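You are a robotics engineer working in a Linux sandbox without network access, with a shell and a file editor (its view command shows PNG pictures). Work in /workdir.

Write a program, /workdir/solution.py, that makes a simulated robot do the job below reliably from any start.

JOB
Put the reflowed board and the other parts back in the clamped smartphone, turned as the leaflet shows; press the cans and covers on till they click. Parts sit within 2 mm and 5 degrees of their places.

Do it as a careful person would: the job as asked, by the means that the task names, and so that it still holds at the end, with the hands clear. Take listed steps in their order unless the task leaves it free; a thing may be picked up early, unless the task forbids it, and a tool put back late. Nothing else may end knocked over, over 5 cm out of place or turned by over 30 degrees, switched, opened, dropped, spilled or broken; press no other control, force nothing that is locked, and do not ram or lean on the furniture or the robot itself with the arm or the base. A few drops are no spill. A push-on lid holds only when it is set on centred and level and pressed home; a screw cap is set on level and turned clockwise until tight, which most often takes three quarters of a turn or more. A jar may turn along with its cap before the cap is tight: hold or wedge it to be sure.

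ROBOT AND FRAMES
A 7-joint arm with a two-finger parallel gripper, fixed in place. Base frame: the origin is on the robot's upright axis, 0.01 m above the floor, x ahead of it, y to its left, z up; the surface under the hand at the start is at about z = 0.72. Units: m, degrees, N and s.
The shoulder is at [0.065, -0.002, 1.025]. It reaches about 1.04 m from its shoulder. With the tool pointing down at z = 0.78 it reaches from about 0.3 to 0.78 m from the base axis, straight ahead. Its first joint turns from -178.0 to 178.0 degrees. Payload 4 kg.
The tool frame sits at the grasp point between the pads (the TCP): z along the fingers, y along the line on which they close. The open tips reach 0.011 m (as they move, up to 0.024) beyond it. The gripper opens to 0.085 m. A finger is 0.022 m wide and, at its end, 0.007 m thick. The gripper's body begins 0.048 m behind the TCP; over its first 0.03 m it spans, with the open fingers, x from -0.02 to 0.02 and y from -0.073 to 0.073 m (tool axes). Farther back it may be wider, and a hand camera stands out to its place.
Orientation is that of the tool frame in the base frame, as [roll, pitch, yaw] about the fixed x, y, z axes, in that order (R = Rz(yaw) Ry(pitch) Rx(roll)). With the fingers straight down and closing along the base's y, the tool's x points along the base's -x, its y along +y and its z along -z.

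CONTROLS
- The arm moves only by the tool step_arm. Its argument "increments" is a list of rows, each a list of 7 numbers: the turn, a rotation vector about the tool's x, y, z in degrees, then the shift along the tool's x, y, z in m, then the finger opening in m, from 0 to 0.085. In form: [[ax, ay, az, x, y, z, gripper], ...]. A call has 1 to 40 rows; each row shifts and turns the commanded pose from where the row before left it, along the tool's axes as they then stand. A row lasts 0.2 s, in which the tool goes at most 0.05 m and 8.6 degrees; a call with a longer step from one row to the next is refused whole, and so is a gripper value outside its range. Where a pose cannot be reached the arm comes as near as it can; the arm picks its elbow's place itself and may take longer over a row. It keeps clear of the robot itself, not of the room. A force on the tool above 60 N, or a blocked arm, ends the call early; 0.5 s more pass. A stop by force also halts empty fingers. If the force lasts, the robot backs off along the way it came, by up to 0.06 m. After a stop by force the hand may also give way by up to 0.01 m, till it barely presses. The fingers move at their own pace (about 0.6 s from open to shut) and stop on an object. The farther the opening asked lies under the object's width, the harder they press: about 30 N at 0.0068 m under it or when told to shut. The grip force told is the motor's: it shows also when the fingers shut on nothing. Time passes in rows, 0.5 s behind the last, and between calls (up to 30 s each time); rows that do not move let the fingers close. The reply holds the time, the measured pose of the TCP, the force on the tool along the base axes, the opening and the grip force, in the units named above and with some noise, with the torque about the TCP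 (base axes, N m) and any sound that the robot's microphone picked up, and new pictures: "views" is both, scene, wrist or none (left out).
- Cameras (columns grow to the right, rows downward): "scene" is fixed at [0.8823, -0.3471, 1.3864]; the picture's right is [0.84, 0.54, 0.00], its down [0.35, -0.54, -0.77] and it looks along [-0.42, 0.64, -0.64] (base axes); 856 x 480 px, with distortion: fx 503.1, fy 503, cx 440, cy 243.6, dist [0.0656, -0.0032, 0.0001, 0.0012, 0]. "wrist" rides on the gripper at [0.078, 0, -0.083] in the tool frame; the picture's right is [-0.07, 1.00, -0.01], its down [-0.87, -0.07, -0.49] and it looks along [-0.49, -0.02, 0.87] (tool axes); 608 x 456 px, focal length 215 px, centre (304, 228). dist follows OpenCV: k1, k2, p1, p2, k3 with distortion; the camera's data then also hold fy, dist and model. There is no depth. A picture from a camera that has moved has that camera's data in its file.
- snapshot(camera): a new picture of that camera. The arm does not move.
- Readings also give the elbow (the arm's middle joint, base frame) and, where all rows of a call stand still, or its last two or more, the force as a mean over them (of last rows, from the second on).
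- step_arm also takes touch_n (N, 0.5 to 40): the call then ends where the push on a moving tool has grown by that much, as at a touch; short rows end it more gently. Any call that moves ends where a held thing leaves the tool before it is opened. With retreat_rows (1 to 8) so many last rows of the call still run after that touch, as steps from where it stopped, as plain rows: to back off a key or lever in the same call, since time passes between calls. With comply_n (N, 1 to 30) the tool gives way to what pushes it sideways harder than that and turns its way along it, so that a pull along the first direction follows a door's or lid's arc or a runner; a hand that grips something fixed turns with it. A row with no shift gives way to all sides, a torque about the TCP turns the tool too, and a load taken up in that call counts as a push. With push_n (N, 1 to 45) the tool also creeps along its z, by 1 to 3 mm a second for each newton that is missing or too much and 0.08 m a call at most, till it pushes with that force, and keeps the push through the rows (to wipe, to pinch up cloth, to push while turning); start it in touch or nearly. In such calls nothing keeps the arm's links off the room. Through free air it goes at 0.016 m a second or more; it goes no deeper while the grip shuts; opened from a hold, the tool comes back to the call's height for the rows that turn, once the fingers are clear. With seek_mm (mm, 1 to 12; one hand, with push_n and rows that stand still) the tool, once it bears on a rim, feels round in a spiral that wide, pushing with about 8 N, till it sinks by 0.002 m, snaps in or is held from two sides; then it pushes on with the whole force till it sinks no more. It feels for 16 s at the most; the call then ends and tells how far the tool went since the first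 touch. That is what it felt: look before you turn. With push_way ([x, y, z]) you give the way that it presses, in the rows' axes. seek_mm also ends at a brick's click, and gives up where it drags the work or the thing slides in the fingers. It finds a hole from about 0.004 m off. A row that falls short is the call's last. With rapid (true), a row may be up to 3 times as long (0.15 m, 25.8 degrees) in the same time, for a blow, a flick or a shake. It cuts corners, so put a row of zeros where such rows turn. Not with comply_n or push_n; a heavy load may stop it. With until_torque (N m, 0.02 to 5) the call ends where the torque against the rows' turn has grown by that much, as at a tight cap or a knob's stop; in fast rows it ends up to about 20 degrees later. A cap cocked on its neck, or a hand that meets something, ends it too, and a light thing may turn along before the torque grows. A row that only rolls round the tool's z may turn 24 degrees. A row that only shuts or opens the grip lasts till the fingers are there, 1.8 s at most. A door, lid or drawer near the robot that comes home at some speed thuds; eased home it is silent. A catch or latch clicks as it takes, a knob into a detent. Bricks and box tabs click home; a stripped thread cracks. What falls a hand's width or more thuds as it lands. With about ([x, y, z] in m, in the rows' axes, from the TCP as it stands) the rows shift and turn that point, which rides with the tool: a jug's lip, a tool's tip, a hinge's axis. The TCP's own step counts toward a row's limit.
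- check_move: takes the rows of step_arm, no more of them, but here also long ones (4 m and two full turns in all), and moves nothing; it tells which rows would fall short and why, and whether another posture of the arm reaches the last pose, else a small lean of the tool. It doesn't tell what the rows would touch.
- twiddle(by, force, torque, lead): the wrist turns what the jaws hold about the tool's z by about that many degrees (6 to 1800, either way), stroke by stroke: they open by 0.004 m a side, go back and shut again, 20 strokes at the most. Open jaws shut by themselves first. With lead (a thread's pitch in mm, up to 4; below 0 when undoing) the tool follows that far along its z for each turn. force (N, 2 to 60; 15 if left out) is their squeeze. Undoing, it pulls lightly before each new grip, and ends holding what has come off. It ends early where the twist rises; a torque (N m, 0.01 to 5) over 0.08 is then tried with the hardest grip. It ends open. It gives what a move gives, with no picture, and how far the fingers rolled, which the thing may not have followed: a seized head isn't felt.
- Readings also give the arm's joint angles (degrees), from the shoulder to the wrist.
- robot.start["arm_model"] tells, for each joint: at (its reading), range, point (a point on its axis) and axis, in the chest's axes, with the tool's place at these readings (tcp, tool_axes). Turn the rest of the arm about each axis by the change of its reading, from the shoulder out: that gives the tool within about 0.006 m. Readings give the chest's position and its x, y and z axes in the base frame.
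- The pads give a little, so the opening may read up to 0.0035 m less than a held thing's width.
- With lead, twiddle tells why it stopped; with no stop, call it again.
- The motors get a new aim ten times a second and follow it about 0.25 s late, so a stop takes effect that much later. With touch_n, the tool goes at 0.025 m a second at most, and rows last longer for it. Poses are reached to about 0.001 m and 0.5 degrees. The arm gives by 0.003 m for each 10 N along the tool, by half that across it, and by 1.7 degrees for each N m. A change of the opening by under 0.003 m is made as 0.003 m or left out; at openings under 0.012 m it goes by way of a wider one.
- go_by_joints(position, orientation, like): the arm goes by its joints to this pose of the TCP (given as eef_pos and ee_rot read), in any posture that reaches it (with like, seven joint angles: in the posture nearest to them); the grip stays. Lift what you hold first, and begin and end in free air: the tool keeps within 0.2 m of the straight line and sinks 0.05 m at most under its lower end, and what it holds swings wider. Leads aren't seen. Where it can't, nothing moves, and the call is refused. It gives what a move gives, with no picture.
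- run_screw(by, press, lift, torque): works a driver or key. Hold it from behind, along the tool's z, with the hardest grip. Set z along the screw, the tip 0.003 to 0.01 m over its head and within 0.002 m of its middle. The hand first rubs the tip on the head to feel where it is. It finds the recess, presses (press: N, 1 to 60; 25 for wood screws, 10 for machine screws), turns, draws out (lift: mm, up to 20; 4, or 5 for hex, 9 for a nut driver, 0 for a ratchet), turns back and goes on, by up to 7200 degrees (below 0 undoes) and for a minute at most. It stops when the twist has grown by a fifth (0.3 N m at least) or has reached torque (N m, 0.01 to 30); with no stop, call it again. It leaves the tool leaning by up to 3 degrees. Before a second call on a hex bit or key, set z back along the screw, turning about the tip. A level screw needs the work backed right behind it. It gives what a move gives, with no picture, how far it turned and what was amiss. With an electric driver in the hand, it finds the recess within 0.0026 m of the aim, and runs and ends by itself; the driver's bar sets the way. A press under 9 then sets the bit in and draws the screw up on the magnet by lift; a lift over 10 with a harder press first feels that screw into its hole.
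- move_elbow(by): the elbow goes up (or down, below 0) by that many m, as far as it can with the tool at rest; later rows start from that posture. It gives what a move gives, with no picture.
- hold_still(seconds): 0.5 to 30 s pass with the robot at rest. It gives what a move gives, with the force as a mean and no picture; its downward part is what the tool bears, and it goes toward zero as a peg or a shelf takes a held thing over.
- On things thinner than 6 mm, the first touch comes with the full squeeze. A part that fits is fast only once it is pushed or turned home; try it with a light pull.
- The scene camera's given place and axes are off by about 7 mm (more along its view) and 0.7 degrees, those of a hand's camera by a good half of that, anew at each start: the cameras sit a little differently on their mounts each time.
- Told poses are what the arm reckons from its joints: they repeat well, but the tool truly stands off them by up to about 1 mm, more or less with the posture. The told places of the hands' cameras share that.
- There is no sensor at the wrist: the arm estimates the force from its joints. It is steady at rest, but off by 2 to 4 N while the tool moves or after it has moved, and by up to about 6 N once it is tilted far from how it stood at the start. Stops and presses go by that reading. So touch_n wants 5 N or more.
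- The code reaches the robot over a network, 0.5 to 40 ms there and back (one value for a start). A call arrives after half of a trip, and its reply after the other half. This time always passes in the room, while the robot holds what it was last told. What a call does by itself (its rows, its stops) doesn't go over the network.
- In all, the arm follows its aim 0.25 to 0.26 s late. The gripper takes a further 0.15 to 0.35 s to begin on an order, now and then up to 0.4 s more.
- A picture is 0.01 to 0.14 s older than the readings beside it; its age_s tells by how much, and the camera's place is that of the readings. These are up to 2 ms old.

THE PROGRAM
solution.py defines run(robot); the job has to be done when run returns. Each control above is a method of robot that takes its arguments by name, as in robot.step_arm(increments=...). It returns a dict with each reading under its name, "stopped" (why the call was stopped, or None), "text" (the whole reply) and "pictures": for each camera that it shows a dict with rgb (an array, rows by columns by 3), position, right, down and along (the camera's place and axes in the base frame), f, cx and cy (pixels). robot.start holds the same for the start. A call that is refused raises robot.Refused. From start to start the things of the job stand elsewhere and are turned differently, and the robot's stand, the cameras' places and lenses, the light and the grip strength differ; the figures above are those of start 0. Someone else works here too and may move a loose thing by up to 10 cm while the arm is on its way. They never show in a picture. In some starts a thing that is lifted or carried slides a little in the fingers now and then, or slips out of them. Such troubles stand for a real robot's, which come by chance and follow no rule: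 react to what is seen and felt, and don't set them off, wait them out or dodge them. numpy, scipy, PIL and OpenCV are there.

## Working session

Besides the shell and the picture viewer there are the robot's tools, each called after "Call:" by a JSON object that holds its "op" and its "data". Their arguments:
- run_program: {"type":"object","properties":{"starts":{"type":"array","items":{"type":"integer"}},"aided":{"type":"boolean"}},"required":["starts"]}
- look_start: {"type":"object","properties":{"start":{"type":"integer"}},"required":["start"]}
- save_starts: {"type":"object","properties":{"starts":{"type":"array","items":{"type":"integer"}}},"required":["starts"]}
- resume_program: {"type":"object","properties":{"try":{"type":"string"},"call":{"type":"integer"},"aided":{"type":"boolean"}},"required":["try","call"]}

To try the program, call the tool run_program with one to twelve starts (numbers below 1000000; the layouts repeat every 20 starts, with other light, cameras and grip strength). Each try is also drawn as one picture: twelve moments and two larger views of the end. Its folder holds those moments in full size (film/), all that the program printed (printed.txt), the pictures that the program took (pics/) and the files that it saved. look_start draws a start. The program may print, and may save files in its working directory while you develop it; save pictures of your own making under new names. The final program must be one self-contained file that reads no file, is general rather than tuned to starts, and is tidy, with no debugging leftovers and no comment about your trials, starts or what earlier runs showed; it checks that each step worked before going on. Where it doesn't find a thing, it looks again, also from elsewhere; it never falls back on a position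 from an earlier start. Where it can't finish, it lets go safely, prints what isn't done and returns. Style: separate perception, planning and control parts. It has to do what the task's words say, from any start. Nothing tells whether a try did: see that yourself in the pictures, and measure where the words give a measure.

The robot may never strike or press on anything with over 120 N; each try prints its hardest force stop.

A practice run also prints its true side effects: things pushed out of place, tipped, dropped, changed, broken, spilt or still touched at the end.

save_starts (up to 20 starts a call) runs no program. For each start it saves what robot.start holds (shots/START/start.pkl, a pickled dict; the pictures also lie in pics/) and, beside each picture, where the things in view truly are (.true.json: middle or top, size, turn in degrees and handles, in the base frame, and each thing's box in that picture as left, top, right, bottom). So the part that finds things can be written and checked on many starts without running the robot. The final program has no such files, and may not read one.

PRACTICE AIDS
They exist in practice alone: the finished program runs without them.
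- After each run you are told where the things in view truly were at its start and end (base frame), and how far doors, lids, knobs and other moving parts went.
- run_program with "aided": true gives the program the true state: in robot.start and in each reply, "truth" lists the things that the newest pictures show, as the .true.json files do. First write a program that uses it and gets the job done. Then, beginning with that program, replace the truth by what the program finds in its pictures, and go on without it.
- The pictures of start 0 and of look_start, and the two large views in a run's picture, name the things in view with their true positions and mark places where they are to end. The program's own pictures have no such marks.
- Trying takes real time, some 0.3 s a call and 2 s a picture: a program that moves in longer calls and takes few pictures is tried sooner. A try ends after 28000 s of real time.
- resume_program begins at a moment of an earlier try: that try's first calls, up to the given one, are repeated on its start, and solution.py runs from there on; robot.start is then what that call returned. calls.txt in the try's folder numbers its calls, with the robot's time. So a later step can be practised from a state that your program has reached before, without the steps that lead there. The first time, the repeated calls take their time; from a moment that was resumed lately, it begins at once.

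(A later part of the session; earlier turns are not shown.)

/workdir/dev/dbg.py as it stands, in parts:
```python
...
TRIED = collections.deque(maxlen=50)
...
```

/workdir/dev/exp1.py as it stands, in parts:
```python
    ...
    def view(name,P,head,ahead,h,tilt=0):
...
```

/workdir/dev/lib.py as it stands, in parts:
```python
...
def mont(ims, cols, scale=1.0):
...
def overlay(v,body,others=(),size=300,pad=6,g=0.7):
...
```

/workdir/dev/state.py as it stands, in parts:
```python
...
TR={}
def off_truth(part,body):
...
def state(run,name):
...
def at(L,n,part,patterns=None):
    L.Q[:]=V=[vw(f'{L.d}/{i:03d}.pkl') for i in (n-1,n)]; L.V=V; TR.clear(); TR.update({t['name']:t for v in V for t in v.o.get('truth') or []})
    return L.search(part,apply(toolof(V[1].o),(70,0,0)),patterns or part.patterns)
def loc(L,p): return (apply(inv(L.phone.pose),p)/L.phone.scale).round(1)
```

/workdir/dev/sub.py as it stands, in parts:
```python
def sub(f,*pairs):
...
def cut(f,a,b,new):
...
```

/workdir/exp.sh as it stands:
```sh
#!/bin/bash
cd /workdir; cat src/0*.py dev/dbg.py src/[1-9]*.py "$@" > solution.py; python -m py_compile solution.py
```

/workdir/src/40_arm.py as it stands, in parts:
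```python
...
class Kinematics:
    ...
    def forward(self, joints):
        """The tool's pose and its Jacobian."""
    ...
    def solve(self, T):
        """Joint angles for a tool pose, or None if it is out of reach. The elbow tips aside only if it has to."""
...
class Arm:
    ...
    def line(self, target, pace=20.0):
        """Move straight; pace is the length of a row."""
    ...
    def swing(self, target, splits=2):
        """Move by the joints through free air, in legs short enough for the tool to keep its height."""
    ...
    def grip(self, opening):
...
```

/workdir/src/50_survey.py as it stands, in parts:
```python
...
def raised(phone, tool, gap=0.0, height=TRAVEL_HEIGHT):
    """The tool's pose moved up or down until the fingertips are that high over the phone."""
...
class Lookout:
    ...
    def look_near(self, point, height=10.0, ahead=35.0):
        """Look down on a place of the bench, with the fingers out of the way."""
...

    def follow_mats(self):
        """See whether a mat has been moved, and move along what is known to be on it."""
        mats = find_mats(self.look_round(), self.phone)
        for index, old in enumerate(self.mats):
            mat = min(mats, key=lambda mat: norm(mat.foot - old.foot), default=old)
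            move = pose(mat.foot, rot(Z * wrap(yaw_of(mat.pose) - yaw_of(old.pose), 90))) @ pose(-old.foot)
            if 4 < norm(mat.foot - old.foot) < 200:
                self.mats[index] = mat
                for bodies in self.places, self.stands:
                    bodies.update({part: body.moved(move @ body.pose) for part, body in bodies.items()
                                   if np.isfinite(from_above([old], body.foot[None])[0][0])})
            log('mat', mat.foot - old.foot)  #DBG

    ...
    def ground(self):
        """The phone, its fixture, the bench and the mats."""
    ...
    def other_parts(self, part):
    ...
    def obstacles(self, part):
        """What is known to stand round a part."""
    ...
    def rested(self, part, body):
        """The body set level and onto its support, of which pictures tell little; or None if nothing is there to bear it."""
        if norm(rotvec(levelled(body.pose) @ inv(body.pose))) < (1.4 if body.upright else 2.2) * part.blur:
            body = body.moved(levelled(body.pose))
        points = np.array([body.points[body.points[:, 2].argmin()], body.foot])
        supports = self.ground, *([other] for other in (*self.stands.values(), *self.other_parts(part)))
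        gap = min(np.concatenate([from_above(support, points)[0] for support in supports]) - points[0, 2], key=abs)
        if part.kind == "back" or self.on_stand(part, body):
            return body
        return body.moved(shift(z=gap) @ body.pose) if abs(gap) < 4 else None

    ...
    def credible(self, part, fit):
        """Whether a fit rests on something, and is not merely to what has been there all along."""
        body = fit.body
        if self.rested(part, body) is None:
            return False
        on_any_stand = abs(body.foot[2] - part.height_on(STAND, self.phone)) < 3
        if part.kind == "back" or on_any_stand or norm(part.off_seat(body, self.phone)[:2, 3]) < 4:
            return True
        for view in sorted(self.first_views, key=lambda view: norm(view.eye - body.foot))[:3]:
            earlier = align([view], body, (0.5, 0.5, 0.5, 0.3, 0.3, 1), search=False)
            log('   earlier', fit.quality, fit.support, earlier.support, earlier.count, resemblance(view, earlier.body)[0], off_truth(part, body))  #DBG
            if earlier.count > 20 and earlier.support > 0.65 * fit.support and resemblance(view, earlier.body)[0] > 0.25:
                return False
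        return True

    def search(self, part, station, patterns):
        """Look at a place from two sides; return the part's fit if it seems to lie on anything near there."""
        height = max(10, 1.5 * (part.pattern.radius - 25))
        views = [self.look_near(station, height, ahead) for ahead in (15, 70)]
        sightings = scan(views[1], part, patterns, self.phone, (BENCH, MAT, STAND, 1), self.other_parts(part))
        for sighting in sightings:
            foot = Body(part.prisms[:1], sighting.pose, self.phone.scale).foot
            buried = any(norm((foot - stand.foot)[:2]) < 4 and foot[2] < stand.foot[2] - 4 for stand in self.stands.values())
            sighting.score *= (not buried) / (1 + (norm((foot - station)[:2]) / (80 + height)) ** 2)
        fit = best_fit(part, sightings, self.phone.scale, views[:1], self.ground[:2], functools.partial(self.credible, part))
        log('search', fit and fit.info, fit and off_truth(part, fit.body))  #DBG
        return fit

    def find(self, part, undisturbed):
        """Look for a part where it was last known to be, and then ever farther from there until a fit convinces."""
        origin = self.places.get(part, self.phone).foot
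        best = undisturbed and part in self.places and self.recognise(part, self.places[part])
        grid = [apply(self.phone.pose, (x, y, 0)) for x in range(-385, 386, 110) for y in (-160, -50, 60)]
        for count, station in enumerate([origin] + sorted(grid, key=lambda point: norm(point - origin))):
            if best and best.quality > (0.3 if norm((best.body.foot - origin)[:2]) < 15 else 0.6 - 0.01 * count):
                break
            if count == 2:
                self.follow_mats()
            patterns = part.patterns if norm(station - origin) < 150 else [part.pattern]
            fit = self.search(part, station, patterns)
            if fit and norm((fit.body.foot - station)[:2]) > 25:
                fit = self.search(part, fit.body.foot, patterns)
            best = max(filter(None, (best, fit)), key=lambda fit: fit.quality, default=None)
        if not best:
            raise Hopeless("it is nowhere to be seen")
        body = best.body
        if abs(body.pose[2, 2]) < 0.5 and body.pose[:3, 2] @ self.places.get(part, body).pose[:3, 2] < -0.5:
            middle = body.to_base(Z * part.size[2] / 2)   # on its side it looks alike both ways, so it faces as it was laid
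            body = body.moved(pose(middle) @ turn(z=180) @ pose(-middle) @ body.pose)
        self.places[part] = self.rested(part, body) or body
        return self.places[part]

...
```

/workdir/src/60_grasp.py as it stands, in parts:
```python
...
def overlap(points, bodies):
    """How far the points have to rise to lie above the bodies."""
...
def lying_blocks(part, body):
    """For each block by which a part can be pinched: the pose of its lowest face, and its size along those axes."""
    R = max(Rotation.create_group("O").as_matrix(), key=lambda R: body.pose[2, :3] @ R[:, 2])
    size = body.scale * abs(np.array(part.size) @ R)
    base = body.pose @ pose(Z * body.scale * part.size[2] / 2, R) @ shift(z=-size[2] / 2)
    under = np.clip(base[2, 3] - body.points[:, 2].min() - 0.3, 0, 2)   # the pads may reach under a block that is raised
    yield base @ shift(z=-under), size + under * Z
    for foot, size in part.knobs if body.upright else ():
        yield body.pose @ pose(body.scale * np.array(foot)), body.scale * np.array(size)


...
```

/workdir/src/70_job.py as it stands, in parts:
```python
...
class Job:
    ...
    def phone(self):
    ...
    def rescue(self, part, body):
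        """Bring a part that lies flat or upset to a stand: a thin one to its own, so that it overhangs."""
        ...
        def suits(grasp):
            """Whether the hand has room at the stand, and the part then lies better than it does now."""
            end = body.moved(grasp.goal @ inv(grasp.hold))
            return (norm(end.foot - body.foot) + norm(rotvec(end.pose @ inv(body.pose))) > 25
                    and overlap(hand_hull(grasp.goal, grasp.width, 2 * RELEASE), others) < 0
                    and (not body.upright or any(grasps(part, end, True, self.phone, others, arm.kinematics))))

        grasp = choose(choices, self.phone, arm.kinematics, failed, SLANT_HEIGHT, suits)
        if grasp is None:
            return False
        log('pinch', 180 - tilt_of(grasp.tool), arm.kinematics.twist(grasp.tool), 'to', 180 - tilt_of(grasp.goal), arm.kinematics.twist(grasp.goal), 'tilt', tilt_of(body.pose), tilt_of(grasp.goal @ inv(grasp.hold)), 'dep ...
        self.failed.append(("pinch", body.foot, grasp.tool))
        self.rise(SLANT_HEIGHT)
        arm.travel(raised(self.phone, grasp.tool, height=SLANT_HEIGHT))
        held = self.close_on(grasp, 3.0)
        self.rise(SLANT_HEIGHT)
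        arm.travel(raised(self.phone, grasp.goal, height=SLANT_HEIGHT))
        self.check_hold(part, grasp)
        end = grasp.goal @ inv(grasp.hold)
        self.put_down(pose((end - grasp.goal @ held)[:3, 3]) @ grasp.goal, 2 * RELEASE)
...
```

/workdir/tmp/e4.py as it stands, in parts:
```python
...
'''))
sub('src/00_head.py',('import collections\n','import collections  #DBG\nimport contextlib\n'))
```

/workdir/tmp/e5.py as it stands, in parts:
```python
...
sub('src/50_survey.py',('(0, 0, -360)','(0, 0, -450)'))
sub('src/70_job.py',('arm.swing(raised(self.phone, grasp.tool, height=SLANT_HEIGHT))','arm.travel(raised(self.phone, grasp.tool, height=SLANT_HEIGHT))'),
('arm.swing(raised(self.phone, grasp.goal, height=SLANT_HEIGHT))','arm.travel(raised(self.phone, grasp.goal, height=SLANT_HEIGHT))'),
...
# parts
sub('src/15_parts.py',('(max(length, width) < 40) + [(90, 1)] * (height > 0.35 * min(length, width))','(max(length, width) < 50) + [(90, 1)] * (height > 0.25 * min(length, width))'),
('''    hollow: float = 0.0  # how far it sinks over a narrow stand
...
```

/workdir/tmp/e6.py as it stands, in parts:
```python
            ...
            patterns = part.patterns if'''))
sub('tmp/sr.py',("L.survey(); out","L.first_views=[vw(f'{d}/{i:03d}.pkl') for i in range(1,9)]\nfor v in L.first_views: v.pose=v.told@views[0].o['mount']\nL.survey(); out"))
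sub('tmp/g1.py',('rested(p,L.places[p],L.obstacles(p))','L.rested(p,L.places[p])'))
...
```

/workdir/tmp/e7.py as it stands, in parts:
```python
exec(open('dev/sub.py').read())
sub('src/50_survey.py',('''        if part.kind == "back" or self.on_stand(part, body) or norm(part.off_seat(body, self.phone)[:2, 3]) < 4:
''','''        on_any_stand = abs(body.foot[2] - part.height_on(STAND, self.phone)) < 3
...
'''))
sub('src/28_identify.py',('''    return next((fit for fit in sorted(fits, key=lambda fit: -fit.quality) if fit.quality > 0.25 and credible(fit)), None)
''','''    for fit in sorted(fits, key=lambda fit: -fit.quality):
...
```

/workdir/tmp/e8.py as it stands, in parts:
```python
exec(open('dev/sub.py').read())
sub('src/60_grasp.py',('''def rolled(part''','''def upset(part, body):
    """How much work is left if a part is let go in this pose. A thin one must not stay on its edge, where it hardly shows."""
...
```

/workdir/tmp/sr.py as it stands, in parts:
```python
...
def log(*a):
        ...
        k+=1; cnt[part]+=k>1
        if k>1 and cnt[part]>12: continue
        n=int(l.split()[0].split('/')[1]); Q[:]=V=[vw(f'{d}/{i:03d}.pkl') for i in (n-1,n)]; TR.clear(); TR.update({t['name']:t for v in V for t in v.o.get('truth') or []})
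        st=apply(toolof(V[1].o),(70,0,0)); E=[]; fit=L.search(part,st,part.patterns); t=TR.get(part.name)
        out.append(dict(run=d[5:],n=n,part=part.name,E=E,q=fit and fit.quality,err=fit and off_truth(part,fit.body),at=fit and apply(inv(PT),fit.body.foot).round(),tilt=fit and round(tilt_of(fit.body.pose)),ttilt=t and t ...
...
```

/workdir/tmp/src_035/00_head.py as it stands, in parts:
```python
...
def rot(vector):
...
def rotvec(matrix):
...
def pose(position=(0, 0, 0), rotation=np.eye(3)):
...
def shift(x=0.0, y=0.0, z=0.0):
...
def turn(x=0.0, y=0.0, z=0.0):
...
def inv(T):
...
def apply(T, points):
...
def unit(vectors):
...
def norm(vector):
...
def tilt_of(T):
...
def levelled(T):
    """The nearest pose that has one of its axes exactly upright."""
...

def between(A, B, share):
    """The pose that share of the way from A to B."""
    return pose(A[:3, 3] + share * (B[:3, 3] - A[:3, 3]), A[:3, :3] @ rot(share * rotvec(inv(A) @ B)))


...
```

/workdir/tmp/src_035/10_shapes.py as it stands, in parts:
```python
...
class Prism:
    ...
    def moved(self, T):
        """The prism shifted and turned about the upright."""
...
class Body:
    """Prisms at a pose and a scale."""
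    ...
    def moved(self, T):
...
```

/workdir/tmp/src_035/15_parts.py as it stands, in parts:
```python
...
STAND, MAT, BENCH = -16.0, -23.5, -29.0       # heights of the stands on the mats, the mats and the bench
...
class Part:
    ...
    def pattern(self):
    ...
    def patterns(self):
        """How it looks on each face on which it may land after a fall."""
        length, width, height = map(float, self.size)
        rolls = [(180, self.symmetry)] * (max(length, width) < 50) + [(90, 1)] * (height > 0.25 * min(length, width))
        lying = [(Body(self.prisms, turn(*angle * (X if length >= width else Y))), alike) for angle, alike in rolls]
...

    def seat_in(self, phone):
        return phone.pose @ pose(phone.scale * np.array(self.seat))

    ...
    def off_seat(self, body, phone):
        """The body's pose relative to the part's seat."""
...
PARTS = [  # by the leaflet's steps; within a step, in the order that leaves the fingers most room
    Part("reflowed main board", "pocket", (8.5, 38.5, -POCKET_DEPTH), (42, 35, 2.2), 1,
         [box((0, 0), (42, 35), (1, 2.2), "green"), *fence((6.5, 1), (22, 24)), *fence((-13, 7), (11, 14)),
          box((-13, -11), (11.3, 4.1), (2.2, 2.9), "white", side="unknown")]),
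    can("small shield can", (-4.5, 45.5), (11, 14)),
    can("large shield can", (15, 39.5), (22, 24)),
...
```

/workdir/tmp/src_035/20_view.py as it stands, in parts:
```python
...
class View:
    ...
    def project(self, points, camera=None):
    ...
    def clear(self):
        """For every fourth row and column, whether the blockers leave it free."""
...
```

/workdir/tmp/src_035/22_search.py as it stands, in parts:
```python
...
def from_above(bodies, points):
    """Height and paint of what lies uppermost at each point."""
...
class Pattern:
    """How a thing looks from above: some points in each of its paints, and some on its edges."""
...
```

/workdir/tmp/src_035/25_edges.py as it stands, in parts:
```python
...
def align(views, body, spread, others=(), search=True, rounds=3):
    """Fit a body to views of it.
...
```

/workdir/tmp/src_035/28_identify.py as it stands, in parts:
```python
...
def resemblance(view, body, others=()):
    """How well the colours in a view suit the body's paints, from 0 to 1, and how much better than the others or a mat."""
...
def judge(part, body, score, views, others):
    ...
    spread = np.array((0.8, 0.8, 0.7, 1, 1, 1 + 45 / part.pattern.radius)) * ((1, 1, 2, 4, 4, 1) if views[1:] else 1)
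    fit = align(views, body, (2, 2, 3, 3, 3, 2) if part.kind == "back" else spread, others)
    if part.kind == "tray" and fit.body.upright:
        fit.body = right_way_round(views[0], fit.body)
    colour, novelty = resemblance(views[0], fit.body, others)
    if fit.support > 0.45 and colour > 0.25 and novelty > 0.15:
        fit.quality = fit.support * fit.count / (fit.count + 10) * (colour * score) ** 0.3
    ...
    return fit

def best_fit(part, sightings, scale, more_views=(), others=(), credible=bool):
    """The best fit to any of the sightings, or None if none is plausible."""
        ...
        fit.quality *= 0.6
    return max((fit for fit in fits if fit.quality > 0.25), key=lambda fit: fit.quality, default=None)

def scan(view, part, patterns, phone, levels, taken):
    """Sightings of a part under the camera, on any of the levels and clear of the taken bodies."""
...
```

View /workdir/tmp/k109.png

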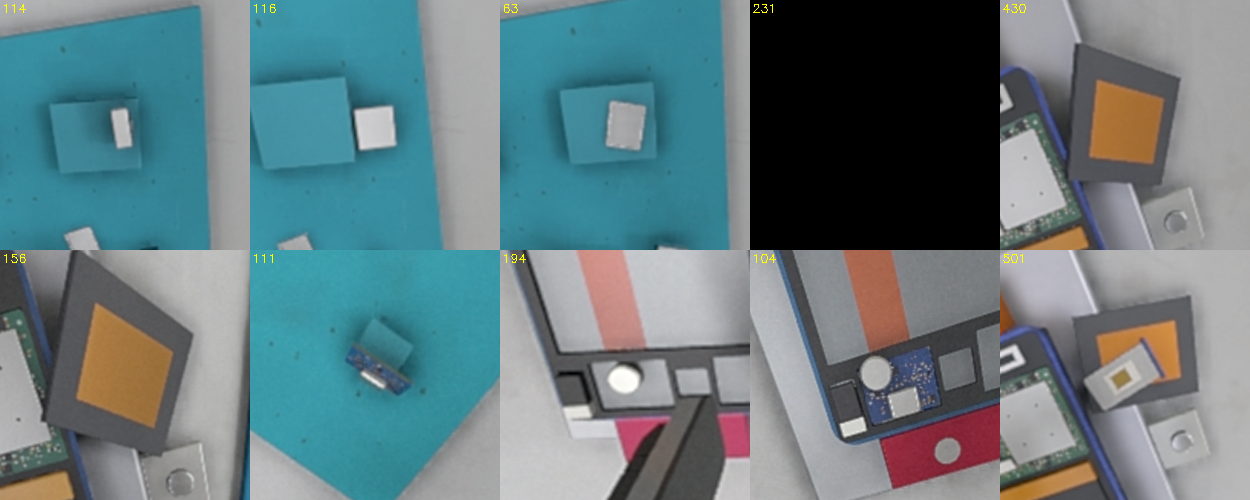

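```bash
cd /workdir && cp -r src tmp/src_038 && cat > tmp/e1.py <<'EOF'
exec(open('dev/sub.py').read())
cut('src/15_parts.py','''        rolls = [(180, self.symmetry)]''','''    def seat_in''','''        edge = X if length >= width else Y
        return ([self.pattern] + [self._rolled(180 * edge, self.symmetry)] * (max(length, width) < 50)
                + [self._rolled(90 * edge) for _ in range(height > 0.25 * min(length, width))])

    @functools.cached_property
    def leanings(self):
        """How it looks when it has come to rest against something."""
        edges = [rot(Z * 90 * quarter) @ X for quarter in range(max(1, 4 // self.symmetry))]
        patterns = [self._rolled(angle * edge) for edge in edges for angle in (22, 40, 65, 90, 115, 140, 158)]
        return [pattern for pattern in patterns if pattern.patches and len(pattern.points) > 8]

    def _rolled(self, vector, symmetry=1):
        T = turn(*vector)
        points = Body(self.prisms, T).points
        return Pattern(self.prisms, symmetry, pose(-(points.min(0) + np.ptp(points, axis=0) * (0.5, 0.5, 0))) @ T)

''')
EOF
python tmp/e1.py; cat dev/sub.py; sed -n 28,58p src/15_parts.py
cat > tmp/h2.py <<'EOF'
exec(open('/workdir/dev/state.py').read())
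for run,n,name in (('038_start85',430,'board cover'),('038_start79',156,'board cover'),('038_start70',111,'port'),('038_start85',209,'jack'),('038_start70',194,'coin')):
    L,p=state(run,name); t0=time.time(); P=p.leanings; t1=time.time()
    f=at(L,n,p,P); t=TR.get(p.name)
    print(name,len(P),f and (f.info.round(2),off_truth(p,f.body),tilt_of(f.body.pose)),t and (t['tilt'],loc(L,1000*np.array(t['centre']))),round(t1-t0,1),round(time.time()-t1,1))
EOF
export OMP_NUM_THREADS=1; python tmp/h2.py
```

```text
def sub(f,*pairs):
    s=open(f).read()
    for a,b in pairs:
        assert a in s,(f,a); s=s.replace(a,b)
    open(f,'w').write(s)
def cut(f,a,b,new):
    s=open(f).read(); i=s.index(a); j=s.index(b,i+1) if b else len(s); open(f,'w').write(s[:i]+new+s[j:])
    def pattern(self):
        return Pattern(self.prisms, self.symmetry)

    def patterns(self):
        """How it looks on each face on which it may land after a fall."""
        length, width, height = map(float, self.size)
        edge = X if length >= width else Y
        return ([self.pattern] + [self._rolled(180 * edge, self.symmetry)] * (max(length, width) < 50)
                + [self._rolled(90 * edge) for _ in range(height > 0.25 * min(length, width))])

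    def leanings(self):
        """How it looks when it has come to rest against something."""
        edges = [rot(Z * 90 * quarter) @ X for quarter in range(max(1, 4 // self.symmetry))]
        patterns = [self._rolled(angle * edge) for edge in edges for angle in (22, 40, 65, 90, 115, 140, 158)]
        return [pattern for pattern in patterns if pattern.patches and len(pattern.points) > 8]

    def _rolled(self, vector, symmetry=1):
        T = turn(*vector)
        points = Body(self.prisms, T).points
        return Pattern(self.prisms, symmetry, pose(-(points.min(0) + np.ptp(points, axis=0) * (0.5, 0.5, 0))) @ T)

    def seat_in(self, phone):
        return phone.pose @ pose(phone.scale * np.array(self.seat))

    def height_on(self, level, phone):
        """The height of its foot when it lies on that level."""
        return phone.pose[2, 3] + phone.scale * (level - self.hollow * (level == STAND))

    @property
board cover 13 (array([  0.5 ,   0.59, 352.  ,   0.91,   0.9 ,   0.45]), 1.2326484120827774, 45.317467995288645) (39, array([ 54.7,  42.1, -13.8])) 0.1 5.1
board cover 13 (array([  0.65,   0.85, 305.  ,   0.92,   0.9 ,   0.85]), 1.4834040914766704, 38.1524981073394) (38, array([ 50.8,  37. , -12.2])) 0.0 5.0
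port 28 (array([  0.42,   0.6 , 263.  ,   0.7 ,   0.5 ,   0.4 ]), 1.6076682585736934, 66.26704860156133) (66, array([-166.6, -120.7,  -16. ])) 0.2 14.3
jack 28 (array([  0.64,   0.58, 136.  ,   0.47,   0.65,   0.38]), 19.082949300144723, 84.0499216642159) (90, array([-224.6,   54.6,   -9.5])) 0.1 15.2
coin 7 (array([ 0.49,  0.7 , 80.  ,  0.92,  0.91,  0.49]), 96.08623081319453, 140.09511262796298) (180, array([-11.4, -54. ,  -0.9])) 0.0 4.2
```

```bash
cd /workdir && cat > tmp/h2.py <<'EOF'
exec(open('/workdir/dev/state.py').read())
ims=[]
for run,n,name in (('038_start85',430,'board cover'),('038_start70',111,'port'),('038_start85',209,'jack'),('038_start70',194,'coin')):
    L,p=state(run,name); TRIED.clear()
    f=at(L,n,p,p.leanings+p.patterns); t=TR.get(p.name)
    print(name,[(round(q,2),round(off_truth(p,x.body)),round(tilt_of(x.body.pose)),x.info[:2].round(2).tolist()) for q,x in sorted(TRIED,key=lambda x:-x[0])[:7]].__repr__().replace('np.float64',''))
    b=min(TRIED,key=lambda x:max(3,off_truth(p,x[1].body))-x[0])[1].body
    if off_truth(p,b)>5: b=b.moved(pose(1000*np.array(t['centre'])))
    ims+=[overlay(v,b,size=250,pad=14) for v in L.V]
cv2.imwrite('tmp/k110.png',mont(ims,4))
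EOF
export OMP_NUM_THREADS=1; python tmp/h2.py
```

```text
board cover [((0.45), 1, 45, [0.5, 0.59]), (0.0, 1, 39, [0.66, 0.27]), (0.0, 2, 44, [0.65, 0.42]), (0.0, 1, 44, [0.65, 0.34]), (0.0, 1, 25, [0.61, 0.41]), (0.0, 2, 19, [0.6, 0.37]), (0.0, 2, 4, [0.56, 0.36])]
port [((0.45), 0, 63, [0.44, 0.66]), ((0.4), 2, 66, [0.42, 0.6]), ((0.39), 1, 63, [0.46, 0.56]), (0.0, 30, 91, [0.57, 0.3]), (0.0, 26, 86, [0.57, 0.21]), (0.0, 31, 86, [0.57, 0.2]), (0.0, 0, 63, [0.44, 0.29])]
jack [((0.59), 1, 89, [0.61, 0.8]), ((0.49), 25, 88, [0.61, 0.66]), ((0.46), 1, 89, [0.63, 0.61]), ((0.43), 27, 87, [0.59, 0.58]), ((0.42), 20, 92, [0.64, 0.57]), ((0.4), 2, 88, [0.64, 0.51]), ((0.38), 19, 84, [0.64, 0.58])]
coin [((0.57), 96, 162, [0.64, 0.75]), ((0.54), 92, 116, [0.66, 1.0]), ((0.54), 96, 176, [0.63, 0.71]), ((0.5), 98, 140, [0.64, 0.67]), ((0.49), 96, 140, [0.49, 0.7]), ((0.47), 95, 117, [0.59, 0.74]), ((0.45), 97, 140, [0.64, 0.6])]
```

View /workdir/tmp/k110.png

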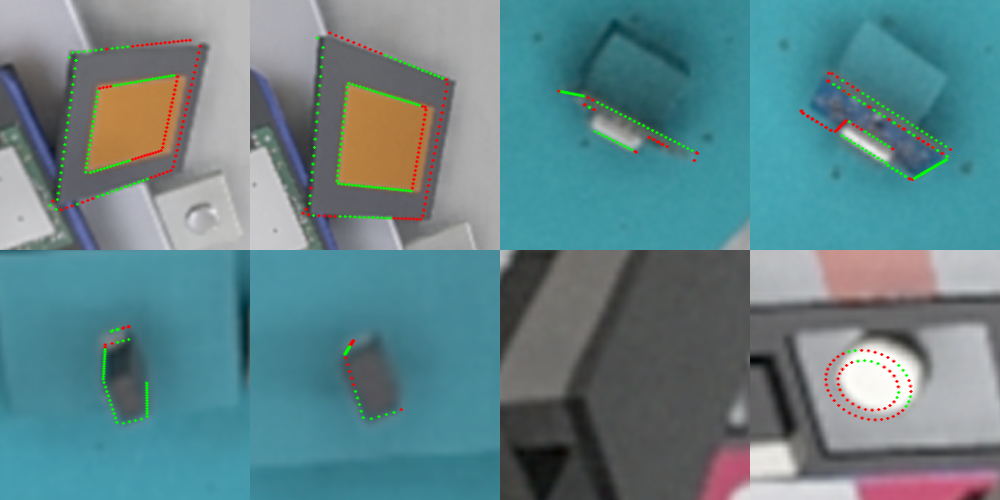

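```bash
cd /workdir && cat > tmp/e2.py <<'EOF'
exec(open('dev/sub.py').read())
sub('src/28_identify.py',('''    fit = align(views, body, (2, 2, 3, 3, 3, 2) if part.kind == "back" else spread, others)
''','''    fit = align(views, body, (2, 2, 3, 3, 3, 2) if part.kind == "back" else spread, others)
    for _ in range(2 * len(views[1:])):   # a large part that leans may lie far from where it was sighted
        if 0.2 < fit.support < 0.8 and part.pattern.radius > 12 and lean_of(fit.body.pose) > 8:
            fit = max(fit, align(views, fit.body, spread, others), key=lambda fit: fit.support)
'''))
sub('src/00_head.py',('''def between(A''','''def lean_of(T):
    return norm(rotvec(levelled(T) @ inv(T)))


def between(A'''))
sub('src/50_survey.py',('norm(rotvec(levelled(body.pose) @ inv(body.pose))) <','lean_of(body.pose) <'),
('''        if self.rested(part, body) is None:
            return False
''','''        outline = np.insert((body.points + unit(body.points - body.foot))[:, :2], 2, body.points[:, 2].min(), 1)
        if self.rested(part, body) is None or lean_of(body.pose) > 8 + 2 * part.blur and overlap(outline, self.obstacles(part)) < 1:
            return False
'''),
('if 4 < norm(mat.foot - old.foot) < 200:','if 1.5 < np.linalg.norm(apply(move, old.points) - old.points, axis=1).max() < 200:'))
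cut('src/50_survey.py','    def search(self','    def find(self','''    def search(self, part, station, thorough):
        """Look at a place from two sides; return the part's fit if it seems to lie on anything near there."""
        height, best = max(10, 1.5 * (part.pattern.radius - 25)), None
        views = [self.look_near(station, height, ahead) for ahead in (15, 70)]
        for patterns in (part.patterns, part.leanings) if thorough else [[part.pattern]]:
            sightings = scan(views[1], part, patterns, self.phone, (BENCH, MAT, STAND, 1), self.other_parts(part))
            for sighting in sightings:
                foot = Body(part.prisms[:1], sighting.pose, self.phone.scale).foot
                buried = any(norm((foot - stand.foot)[:2]) < 4 and foot[2] < stand.foot[2] - 4 for stand in self.stands.values())
                sighting.score *= (not buried) / (1 + (norm((foot - station)[:2]) / (80 + height)) ** 2)
            credible = functools.partial(self.credible, part)
            best = better(best, best_fit(part, sightings, self.phone.scale, views[:1], self.ground[:2], credible))
            if best and best.quality > 0.6:
                break
        log('search', best and best.info, best and off_truth(part, best.body))  #DBG
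        return best

''')
sub('src/50_survey.py',('''            if count == 2:
                self.follow_mats()
            patterns = part.patterns if norm(station - origin) < 150 else [part.pattern]
            fit = self.search(part, station, patterns)
            if fit and norm((fit.body.foot - station)[:2]) > 25:
                fit = self.search(part, fit.body.foot, patterns)
            best = max(filter(None, (best, fit)), key=lambda fit: fit.quality, default=None)
''','''            if count == 1:
                self.follow_mats()
            fit = self.search(part, station, norm(station - origin) < 150)
            if fit and norm((fit.body.foot - station)[:2]) > 25:
                fit = self.search(part, fit.body.foot, True)
            best = better(best, fit)
'''))
sub('src/28_identify.py',('''def best_fit(''','''def better(*fits):
    return max(filter(None, fits), key=lambda fit: fit.quality, default=None)


def best_fit('''),('return max((fit for fit in fits if fit.quality > 0.25), key=lambda fit: fit.quality, default=None)','return better(*(fit for fit in fits if fit.quality > 0.25))'))
sub('dev/state.py',('patterns or part.patterns','True'))
sub('tmp/sr.py',('L.search(part,st,part.patterns)','L.search(part,st,True)'),('cnt[part]>12','cnt[part]>4'))
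EOF
python tmp/e2.py; mkdir -p tmp/old; mv tmp/sr_*.pk tmp/old/; export OMP_NUM_THREADS=1; ls runs | grep -E '^0(29|30|33|38)'; time (ls runs | grep -E '^0(33|38)' | timeout 570 xargs -P2 -n1 python tmp/sr.py); python tmp/sr2.py | cut -c1-3000
```

```text
029_start56
029_start61
029_start64
029_start67
030_start56
030_start62
030_start68
030_start69
033_start62
033_start68
033_start69
038_start70
038_start76
038_start79
038_start85
181
true 280 ratio pct [0.   0.   0.   0.1  0.19 0.3  0.93] rejected 1
false 117 ratio pct [0.   0.   0.16 0.36 0.72 1.01 1.88] rejected 26
FALSE 62#61 large q0.52 [12,86,0] t92; 62#63 large q0.50 [12,95,-20] t92; 70#194 coin  q0.49 [64,1,-25] t140; 70#214 coin  q0.53 [9,-95,-25] t90; 70#216 coin  q0.43 [3,-95,-25] t90; 70#314 coin  q0.51 [10,-93,-25] t113; 76#126 coin  q0.49 [-7,-64,1] t139; 76#162 coin  q0.50 [-134,24,-19] t158; 76#164 coin  q0.55 [-133,26,-16] t153; 76#166 coin  q0.49 [-128,25,-15] t158; 76#168 coin  q0.50 [-61,-60,-28] t89; 76#188 coin  q0.56 [-58,-61,-32] t86; 76#190 coin  q0.63 [-54,-55,-32] t87;
MISSED 70#113 port  t66 q0.41; 70#214 coin  t180 q0.53; 70#216 coin  t180 q0.43; 70#242 coin  t180 q0.42;
WEAK 68#108 selfi t0/119 q0.47; 70#111 port  t66/63 q0.27; 70#178 coin  t180/143 q0.48; 76#88 port  t0/43 q0.60; 76#106 coin  t180/158 q0.68; 76#108 coin  t180/155 q0.67; 79#108 port  t0/7 q0.43; 79#110 port  t0/6 q0.49;/workdir/src/22_search.py:15: RuntimeWarning: Mean of empty slice.
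  chosen, distance = [], np.linalg.norm(points - points.mean(0), axis=1) + 1e3
numpy/_core/_methods.py:136: RuntimeWarning: invalid value encountered in divide
  ret = um.true_divide(
/workdir/src/22_search.py:15: RuntimeWarning: Mean of empty slice.
  chosen, distance = [], np.linalg.norm(points - points.mean(0), axis=1) + 1e3
numpy/_core/_methods.py:136: RuntimeWarning: invalid value encountered in divide
  ret = um.true_divide(
/workdir/src/22_search.py:15: RuntimeWarning: Mean of empty slice.
  chosen, distance = [], np.linalg.norm(points - points.mean(0), axis=1) + 1e3
numpy/_core/_methods.py:136: RuntimeWarning: invalid value encountered in divide
  ret = um.true_divide(

real	9m30.008s
user	14m32.296s
sys	0m6.242s
```

```bash
cd /workdir && cat > tmp/e3.py <<'EOF'
exec(open('dev/sub.py').read())
sub('src/15_parts.py',('''        """How it looks when it has come to rest against something."""
''','''        """How it looks on end or, if it is large enough, leaning against something."""
'''),('''        patterns = [self._rolled(angle * edge) for edge in edges for angle in (22, 40, 65, 90, 115, 140, 158)]
''','''        angles = (22, 40, 65, 90, 115, 140, 158) if self.pattern.radius > 9 else [90] * (self.symmetry < 4)
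        patterns = [self._rolled(angle * edge) for edge in edges for angle in angles]
'''))
sub('src/22_search.py',('np.linalg.norm(points - points.mean(0), axis=1) + 1e3','np.linalg.norm(points - points.sum(0) / max(len(points), 1), axis=1) + 1e3'))
sub('src/50_survey.py',('''        if self.rested(part, body) is None or lean_of(body.pose) > 8 + 2 * part.blur and overlap(outline, self.obstacles(part)) < 1:
''','''        propped = overlap(outline, [*self.ground, *self.stands.values(), *self.other_parts(part)]) > 1
        if self.rested(part, body) is None or lean_of(body.pose) > 8 + 2 * part.blur and not propped:
'''),('''            if best and best.quality > 0.6:
                break
''','''            if best and best.quality > 0.55:
                break
'''))
EOF
python tmp/e3.py; cat > tmp/h2.py <<'EOF'
exec(open('/workdir/dev/state.py').read())
ims=[]
for run,n,name in (('038_start85',430,'board cover'),('038_start76',88,'port'),('038_start79',108,'port'),('038_start70',178,'coin'),('038_start70',113,'port'),('038_start76',106,'coin')):
    L,p=state(run,name); TRIED.clear()
    f=at(L,n,p); t=TR.get(p.name)
    print(name,f and (round(f.quality,2),round(off_truth(p,f.body))),[(round(q,2),round(off_truth(p,x.body)),round(tilt_of(x.body.pose)),x.info[:5].round(2).tolist()) for q,x in sorted(TRIED,key=lambda x:-x[0])[:3]].__repr__().replace('np.float64',''))
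    b=min(TRIED,key=lambda x:max(3,off_truth(p,x[1].body))-x[0])[1].body
    if off_truth(p,b)>5: b=b.moved(pose(1000*np.array(t['centre'])))
    ims+=[overlay(v,b,size=200,pad=14) for v in L.V]
cv2.imwrite('tmp/k111.png',mont(ims,6))
EOF
export OMP_NUM_THREADS=1; python tmp/h2.py
```

```text
board cover (np.float64(0.86), 1) [((0.86), 1, 40, [0.65, 0.85, 354.0, 0.94, 0.93]), ((0.79), 1, 40, [0.5, 0.85, 354.0, 0.94, 0.93]), ((0.79), 1, 40, [0.49, 0.85, 354.0, 0.94, 0.93])]
port (np.float64(0.55), 0) [((0.55), 0, 6, [0.61, 0.59, 343.0, 0.8, 0.77]), (0.0, 1, 11, [0.51, 0.35, 392.0, 0.77, 0.68]), (0.0, 8, 2, [0.37, 0.23, 371.0, 0.59, 0.31])]
port (np.float64(0.43), 1) [((0.43), 1, 7, [0.57, 0.46, 326.0, 0.83, 0.79]), ((0.35), 10, 3, [0.41, 0.46, 371.0, 0.58, 0.32]), ((0.19), 95, 175, [0.13, 0.58, 50.0, 0.36, 0.34])]
coin (np.float64(0.47), 1) [((0.47), 1, 178, [0.68, 0.81, 62.0, 0.82, 0.74]), ((0.36), 83, 87, [0.47, 0.6, 35.0, 0.93, 0.92]), ((0.36), 81, 86, [0.42, 0.63, 35.0, 0.85, 0.83])]
port (np.float64(0.41), 50) [((0.44), 0, 63, [0.49, 0.64, 387.0, 0.66, 0.49]), ((0.44), 51, 82, [0.53, 0.62, 308.0, 0.69, 0.58]), ((0.44), 51, 82, [0.54, 0.61, 310.0, 0.68, 0.59])]
coin (np.float64(0.52), 1) [((0.52), 1, 178, [0.83, 0.8, 74.0, 0.92, 0.82]), ((0.5), 74, 95, [0.42, 0.89, 27.0, 0.97, 0.95]), ((0.46), 71, 175, [0.47, 0.84, 80.0, 0.92, 0.9])]
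```

View /workdir/tmp/k111.png

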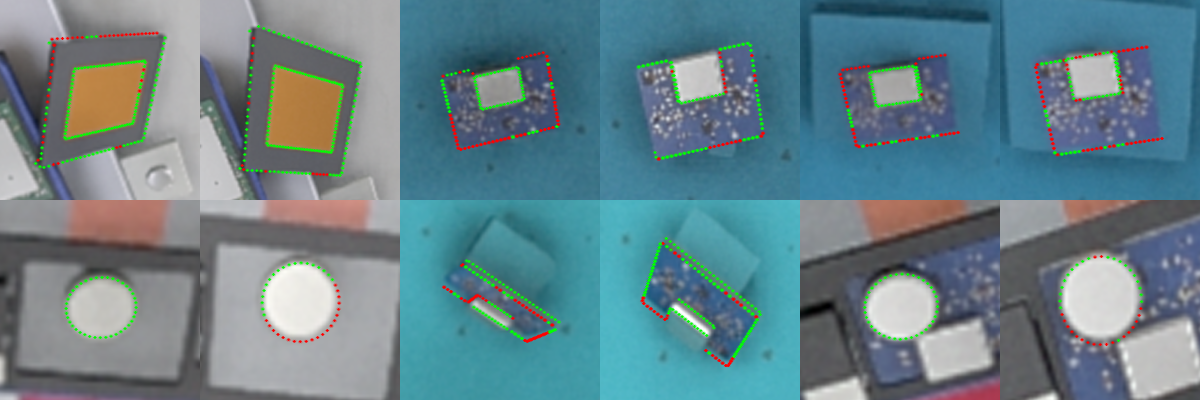

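```bash
cd /workdir && cat > tmp/h3.py <<'EOF'
exec(open('/workdir/dev/state.py').read())
def log(*a): print(*[np.round(x,2) if not isinstance(x,(str,list,type(None))) else x for x in a])
L,p=state('038_start70','port'); ims=[]
for n in 111,113:
    TRIED.clear(); f=at(L,n,p)
    b=min(TRIED,key=lambda x:max(3,off_truth(p,x[1].body))-x[0])[1].body
    print(loc(L,b.foot),L.rested(p,b) is None,loc(L,L.stands[p].foot),f and loc(L,f.body.foot))
    ims+=[overlay(v,f.body,size=200,pad=24) for v in L.V]
cv2.imwrite('tmp/k112.png',mont(ims,4))
EOF
export OMP_NUM_THREADS=1; python tmp/h3.py
```

```text
survey misses []
   earlier 0.45 0.66 0.55 146 0.64 0.28
   earlier 0.4 0.59 0.46 149 0.64 0.9
search [  0.42   0.6  263.     0.7    0.5    0.4 ] 1.61
[-166.4 -120.5  -24.1] False [-165.6 -115.5  -16.6] [-167.5 -119.5  -18.7]
   earlier 0.44 0.64 0.59 198 0.62 0.42
   earlier 0.44 0.62 0.34 152 0.42 50.74
   earlier 0.44 0.62 0.72 133 0.46 50.74
   earlier 0.44 0.61 0.34 152 0.42 50.61
   earlier 0.44 0.61 0.73 131 0.45 50.61
   earlier 0.41 0.61 0.27 111 0.3 49.69
   earlier 0.41 0.61 0.3 115 0.54 49.69
   earlier 0.41 0.61 0.0 0 0.01 49.69
search [  0.54   0.61 255.     0.58   0.37   0.41] 49.69
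[-166.2 -120.6  -24.5] False [-165.6 -115.5  -16.6] [-197.6 -156.2  -24.8]
```

View /workdir/tmp/k112.png

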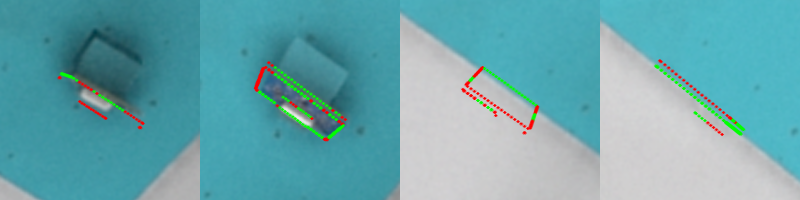

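```bash
cd /workdir && cat > tmp/e4.py <<'EOF'
exec(open('dev/sub.py').read())
sub('src/28_identify.py',('''    colour, novelty = resemblance(views[0], fit.body, others)
''','''    areas = [cv2.contourArea(cv2.convexHull(view.project(fit.body.points).astype(np.float32))) for view in views]
    colour, novelty = resemblance(views[-1] if areas[-1] > 1.3 * areas[0] else views[0], fit.body, others)
'''))
sub('src/50_survey.py',('''        if part.kind == "back" or on_any_stand or norm(part.off_seat(body, self.phone)[:2, 3]) < 4:
''','''        at_home = norm((body.foot - self.stands.get(part, body).foot)[:2]) < part.pattern.radius
        if on_any_stand or at_home or norm(part.off_seat(body, self.phone)[:2, 3]) < 4:
'''))
sub('src/60_grasp.py',('''    yield base @ shift(z=-under), size + under * Z
''','''    for angle in (0, 30, 60) if part.symmetry > 4 and abs(R[2, 2]) > 0.5 else [0]:
        yield base @ shift(z=-under) @ turn(z=angle), size + under * Z
'''))
sub('src/70_job.py',('''            if grasp is None:
                if part.kind == "back" or not self.rescue(part, body):
''','''            if grasp is None:
                lookout.follow_mats(part)
                if part.kind == "back" or not self.rescue(part, body):
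'''))
sub('src/50_survey.py',('''    def follow_mats(self):
        """See whether a mat has been moved, and move along what is known to be on it."""
''','''    def follow_mats(self, just_seen=None):
        """See whether a mat has been moved, and move along what was seen on it before."""
'''),('''                                   if np.isfinite(from_above([old], body.foot[None])[0][0])})
''','''                                   if np.isfinite(overlap(body.foot[None], [old])) and body is not self.places.get(just_seen)})
'''))
EOF
python tmp/e4.py; grep -n "def follow_mats" -A16 src/50_survey.py; python dev/lg.py 038_start85 -p "small sh" | sed -n 1,200p | grep -vE "search|earlier|mat " | cut -c1-200 | head -40; python dev/st.py 038_start76 | cut -c1-700;  python dev/st.py 038_start79 | cut -c1-500
```

```text
128:    def follow_mats(self, just_seen=None):
129-        """See whether a mat has been moved, and move along what was seen on it before."""
130-        mats = find_mats(self.look_round(), self.phone)
131-        for index, old in enumerate(self.mats):
132-            mat = min(mats, key=lambda mat: norm(mat.foot - old.foot), default=old)
133-            move = pose(mat.foot, rot(Z * wrap(yaw_of(mat.pose) - yaw_of(old.pose), 90))) @ pose(-old.foot)
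134-            if 1.5 < np.linalg.norm(apply(move, old.points) - old.points, axis=1).max() < 200:
135-                self.mats[index] = mat
136-                for bodies in self.places, self.stands:
137-                    bodies.update({part: body.moved(move @ body.pose) for part, body in bodies.items()
138-                                   if np.isfinite(overlap(body.foot[None], [old])) and body is not self.places.get(just_seen)})
139-            log('mat', mat.foot - old.foot)  #DBG
140-
141-    def on_stand(self, part, body=None):
142-        """Whether the part lies on its own stand, which it overhangs."""
143-        body = body or self.places[part]
144-        return (tilt_of(body.pose) < 10 and abs(body.foot[2] - part.height_on(STAND, self.phone)) < 3
## 038_start85 66 attempts
92/22 ===== small shield can 26.775
94/23 recognise small shield can [0.62 1 81 0.79 0.77 0.72] [-0.4 0.3 2 0.4 0.1 0]
94/23 grasp [3.5 0 18.07] 0 lean 0 depth 7.744 cost 7.225
98/25 measure 0.981 161 [-0.1 0.2 1 0.3 0.2 0] level -15.566
109/25 gripped [-0.16 -0.22 0.11 -0.1 0.1 0.06] -0.51 20.1
116/25 FAULT 0.178 30 [-244.21 74.8 38.9]
117/25 TROUBLE it slipped out of the fingers
118/25 opened 3.2 0 [-0.4 -0.4 0.5]
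120/25 ===== small shield can 28.333
188/59 pinch 14.149 -21.233 to 0 -12.249 tilt 165.851 180. depth 3.418
199/59 touched -0.4 [1.3 -1.5 1]
203/59 gripped [0.2 0.09 -0.15 -0.12 -0.1 -0.07] -2.703 18.2
203/59 TROUBLE the fingers did not get hold of it
204/59 opened 3.2 0 [1.8 -0.1 -0.2]
207/59 ===== small shield can 48.353
211/61 pinch 55. -20.716 to 55. -14.625 tilt 180. 180. depth 1.744
225/61 touched -0.247 [-1.8 0.3 2.7]
229/61 gripped [-0.11 0.65 0.09 0.19 -0 -0.06] -0.103 18.5
245/61 release [-0.28 -0.21 0.05] 18.5
246/61 opened 6. 0 [-1.9 0.4 3]
253/61 ===== small shield can 50.395
257/63 pinch 68. 77.952 to 42. 106.01 tilt 180. 70. depth 1.744
269/63 touched 1.421 [-1.6 -0.6 4.6]
274/63 gripped [1.72 1.07 -0.08 -0.01 -0.1 -0.16] -2.71 0.1
274/63 TROUBLE the fingers did not get hold of it
275/63 opened 3.2 0 [0.9 -0.7 1.7]
282/63 ===== small shield can 53.061
286/65 pinch 68. -13.615 to 42. -100.891 tilt 180. 70. depth 1.744
299/65 touched 1.194 [1.8 -1.1 3.6]
304/65 gripped [1.44 -0.71 0.12 -0.08 -0.3 -0.13] -4.303 0.2
304/65 TROUBLE the fingers did not get hold of it
305/65 opened 3.2 0.1 [2.1 -0.9 2.8]
312/65 ===== small shield can 55.616
340/67 shove 0.656 24.897 [1.2 -24.97 0.02]
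342/67 ===== small shield can 58.12
354/69 drag 0 [7.45 -23.86 0 0 0 0]
357/69 ===== small shield can 61.412
387/71 shove 2.041 25.357 [-24.32 -5.8 0.02]
389/71 ===== small shield can 64.671
76 LARGE SHIELD CAN #35 @10,40,1 t2 q1.0 see2 drag0 drag0 drag0
76 MACRO CAMERA #56 @-107,19,-23 t0 q0.8 see2 grasp(d4.1) tch-0.3
76 EARPIECE #78 @-252,-11,-23 t0 q1.0 see4 grasp(d3.5)
76 PORT BOARD #88 @-177,-137,-15 t0 q0.6 see6 grasp(d5.0)
76 COIN MOTOR #104 @-15,-52,0 t174 q0.8 see175 pinch68>12(t100,d1.1) tch-0.5 gap-3.3 !nohold|#106 @-14,-53,0 t180 q0.6 see178 pinch68>12(t100,d1.1) tch-0.3 gap-2.5 !nohold|#108 q0.6 see178 drag0|#110 @-15,-54,-1 t171 6x q0.8 see178 drag0|#134 @-14,-54,-1 t170 12x q0.7 see174 pinch68>10(t102,d3.6) tch11.5|#162 @-7,-33,-1 t0 q0.4 see175 err139 pinch68>10(t102,d3.6) tch-0.3 gap11.8 !nohold|#164 q0.5 see177 err138 pinch0>68(t112,d3.6) tch-0.5 gap-1.4 !slip|#166 q0.4 see178 err134 drag0|#186 6x q0.6 see176 err63 pinch0>0(t90,d6.0) tch1.4 gap-3.6 !nohold|#188 q0.6 see86 err56 pinch55>55(t90,d4.4) tch-0.4 gap-3.6 !nohold|#190 q0.6 see87 err50 drag0
76 LOUDSPEAKER #197 @-81,-86,-28 t0 q1.0 see2 grasp(d4.1)
76 PHONE BATTERY #216 @0,-14,-1 t4 q0.9 see4 drag0 drag0 drag0 drag0 !it does not settle on|#226 @0,-13,-1 t4 q0.9 see3 drag0 drag0 drag0 drag0 !it does not settle on|#236 @0,-14,-1 t4 q0.9 see4 drag0 drag0 drag0 drag0 !it does not settle on|#246 @0,-13,-1 t4 q0.9 see3 drag0 drag0 drag0 drag0 !it does not settle on|#256 @0,-14,-1 t4 q0.8 see3 drag0 drag0 drag0 drag0 !it does not settle on|#266 q0.8 see3 drag0 drag0 drag0 drag0 !it does not settle on|#276 @0,-13,-1 t4 q1.0 see3 drag0 drag0 drag0 drag0 !it does not settle on|#286 q0.9 see3 drag0 drag0 drag0 drag0 !it does not settle on|#296 @0,-14,-1 t4 q0.9 see2 drag0 drag0 drag0 drag0 !it does not settle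 on|#306 @0,-13,-1 t4 q0.9 see3 drag0 
76 LOWER COVER #329 @-247,-102,-23 t0 q1.0 see1 pinch40>40(t0,d3.0) tch-0.5|#331 @-263,-121,-17 t0 q1.0 see1 grasp(d7.0) tch5.8
76 CARD TRAY #351 @94,-44,-29 t1 q1.0 see1 pinch40>40(t0,d2.6) tch-0.5|#353 @162,-86,-17 t0 q1.0 see4 grasp(d7.3)
79 REFLOWED MAIN BOARD #21 @-146,56,-15 t0 q0.9 see0 grasp(d6.1) tch2.9 !it is not to be seen o|#28 @1,31,0 t0 q0.8 see1 drag0|#30 @14,13,0 t0 q0.9 see0 pinch68>68(t0,d1.3) tch-0.3 tch6.8|#32 @-155,57,-15 t0 q0.9 see1 grasp(d6.1)
79 SMALL SHIELD CAN #42 @-112,64,-28 t31 q1.0 see30 pinch16>25(t0,d3.9) tch0.1|#44 @-279,50,-17 t0 q0.9 see2 grasp(d7.9)
79 LARGE SHIELD CAN #56 @-216,54,-17 t0 q1.0 see2 grasp(d7.9)
79 MAIN CAMERA #83 @-22,58,-1 t0 q0.9 see2
79 PORT BOARD #102 @-98,-83,-29 t170 q0.7 see171 drag0|#104 @-96,-84,-29 t171 q0.7 see173 pinch55>55(t180,d2.1) tch-0.4|#106 @-156,56,-15 t180 q0.7 see178 pinch68>42(t70,d3.3) tch-1.0 tch5.2|#108 @-158,55,-15 t0 q0.4 see7 pinch53>55(t0,d2.7) tch-0.9 gap0.9|#110 @-137,-123,-15 t0 q0.5 see6 grasp(d5.1)
79 COIN MOTOR #126 @-162,-51,-24 t0 q0.6 see0 grasp(d3.6) tch-0.9
79 BOARD COVER #156 @50,37,-29 t38 25x !it is nowhere to be se
79 CARD TRAY #219 @93,-62,-25 t178 q0.7 see176 pinch55>55(t180,d1.9) tch0.1 gap-2.2 !nohold|#221 @93,-60,-25 t178 q0.8 see175 pinch55>55(t180,d1.9) tch-1.3|#223 @153,80,-17 t178 q0.7 see177 pinch68>42(t70,d1.9) tch-0.6 tch3.5|#225 @154,74,-16 t1 q0.7 see3 pinch40>40(t0,d2.8) tch-0.5|#227 @107,-89,-16 t0 q0.9 see4 grasp(d7.4) !it is not flush in its|#234 @78,36,-29 t1 q0.8 see2 pinch40>40(t0,d2.7) tch-0.5 gap-2.8 !nohold|#236 @77,37,-29 t1 q0.9 see2 pinch40>40(t0,d2.7) tch0.7 gap-2.2 !nohold|#238
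```

```bash
cd /workdir && cat > dev/fault2.py <<'EOF'


# fault injection: let large parts fall onto the phone's edge or their stand's edge
_done = set()
def fault(job, part, grasp, target):
    if part in _done or part.pattern.radius < 9.5: return
    rng = np.random.default_rng(int(abs(job.phone.pose[0, 3] * 100)) + PARTS.index(part))
    _done.add(part); arm = job.arm
    end = raised(job.phone, target @ grasp.hold, grasp.width); J1 = arm.kinematics.solve(end); near_phone = rng.random() < 0.65
    edge, away = 33 + rng.uniform(0, .5) * part.pattern.radius, rng.uniform(.5, .9) * part.pattern.radius
    for u in np.linspace(0, 1, 200):
        T = arm.kinematics.forward(arm.joints + u * (J1 - arm.joints))[0]; T[2, 3] = max(end[2, 3], T[2, 3]); P = (T @ inv(grasp.hold))[:3, 3]
        if (abs(apply(inv(job.phone.pose), P)[0]) < edge) if near_phone else norm((P - grasp.body.foot)[:2]) > away: break
    arm.swing(T); w = arm.opening
    arm.grip(w + 7); arm.grip(w); arm.line(T); arm.lost_at = arm.tool
    log('FAULT', u, apply(inv(job.phone.pose), P))
def hides(cover, part): return False
EOF
./exp.sh dev/fault2.py
```

```text
(no output)
```

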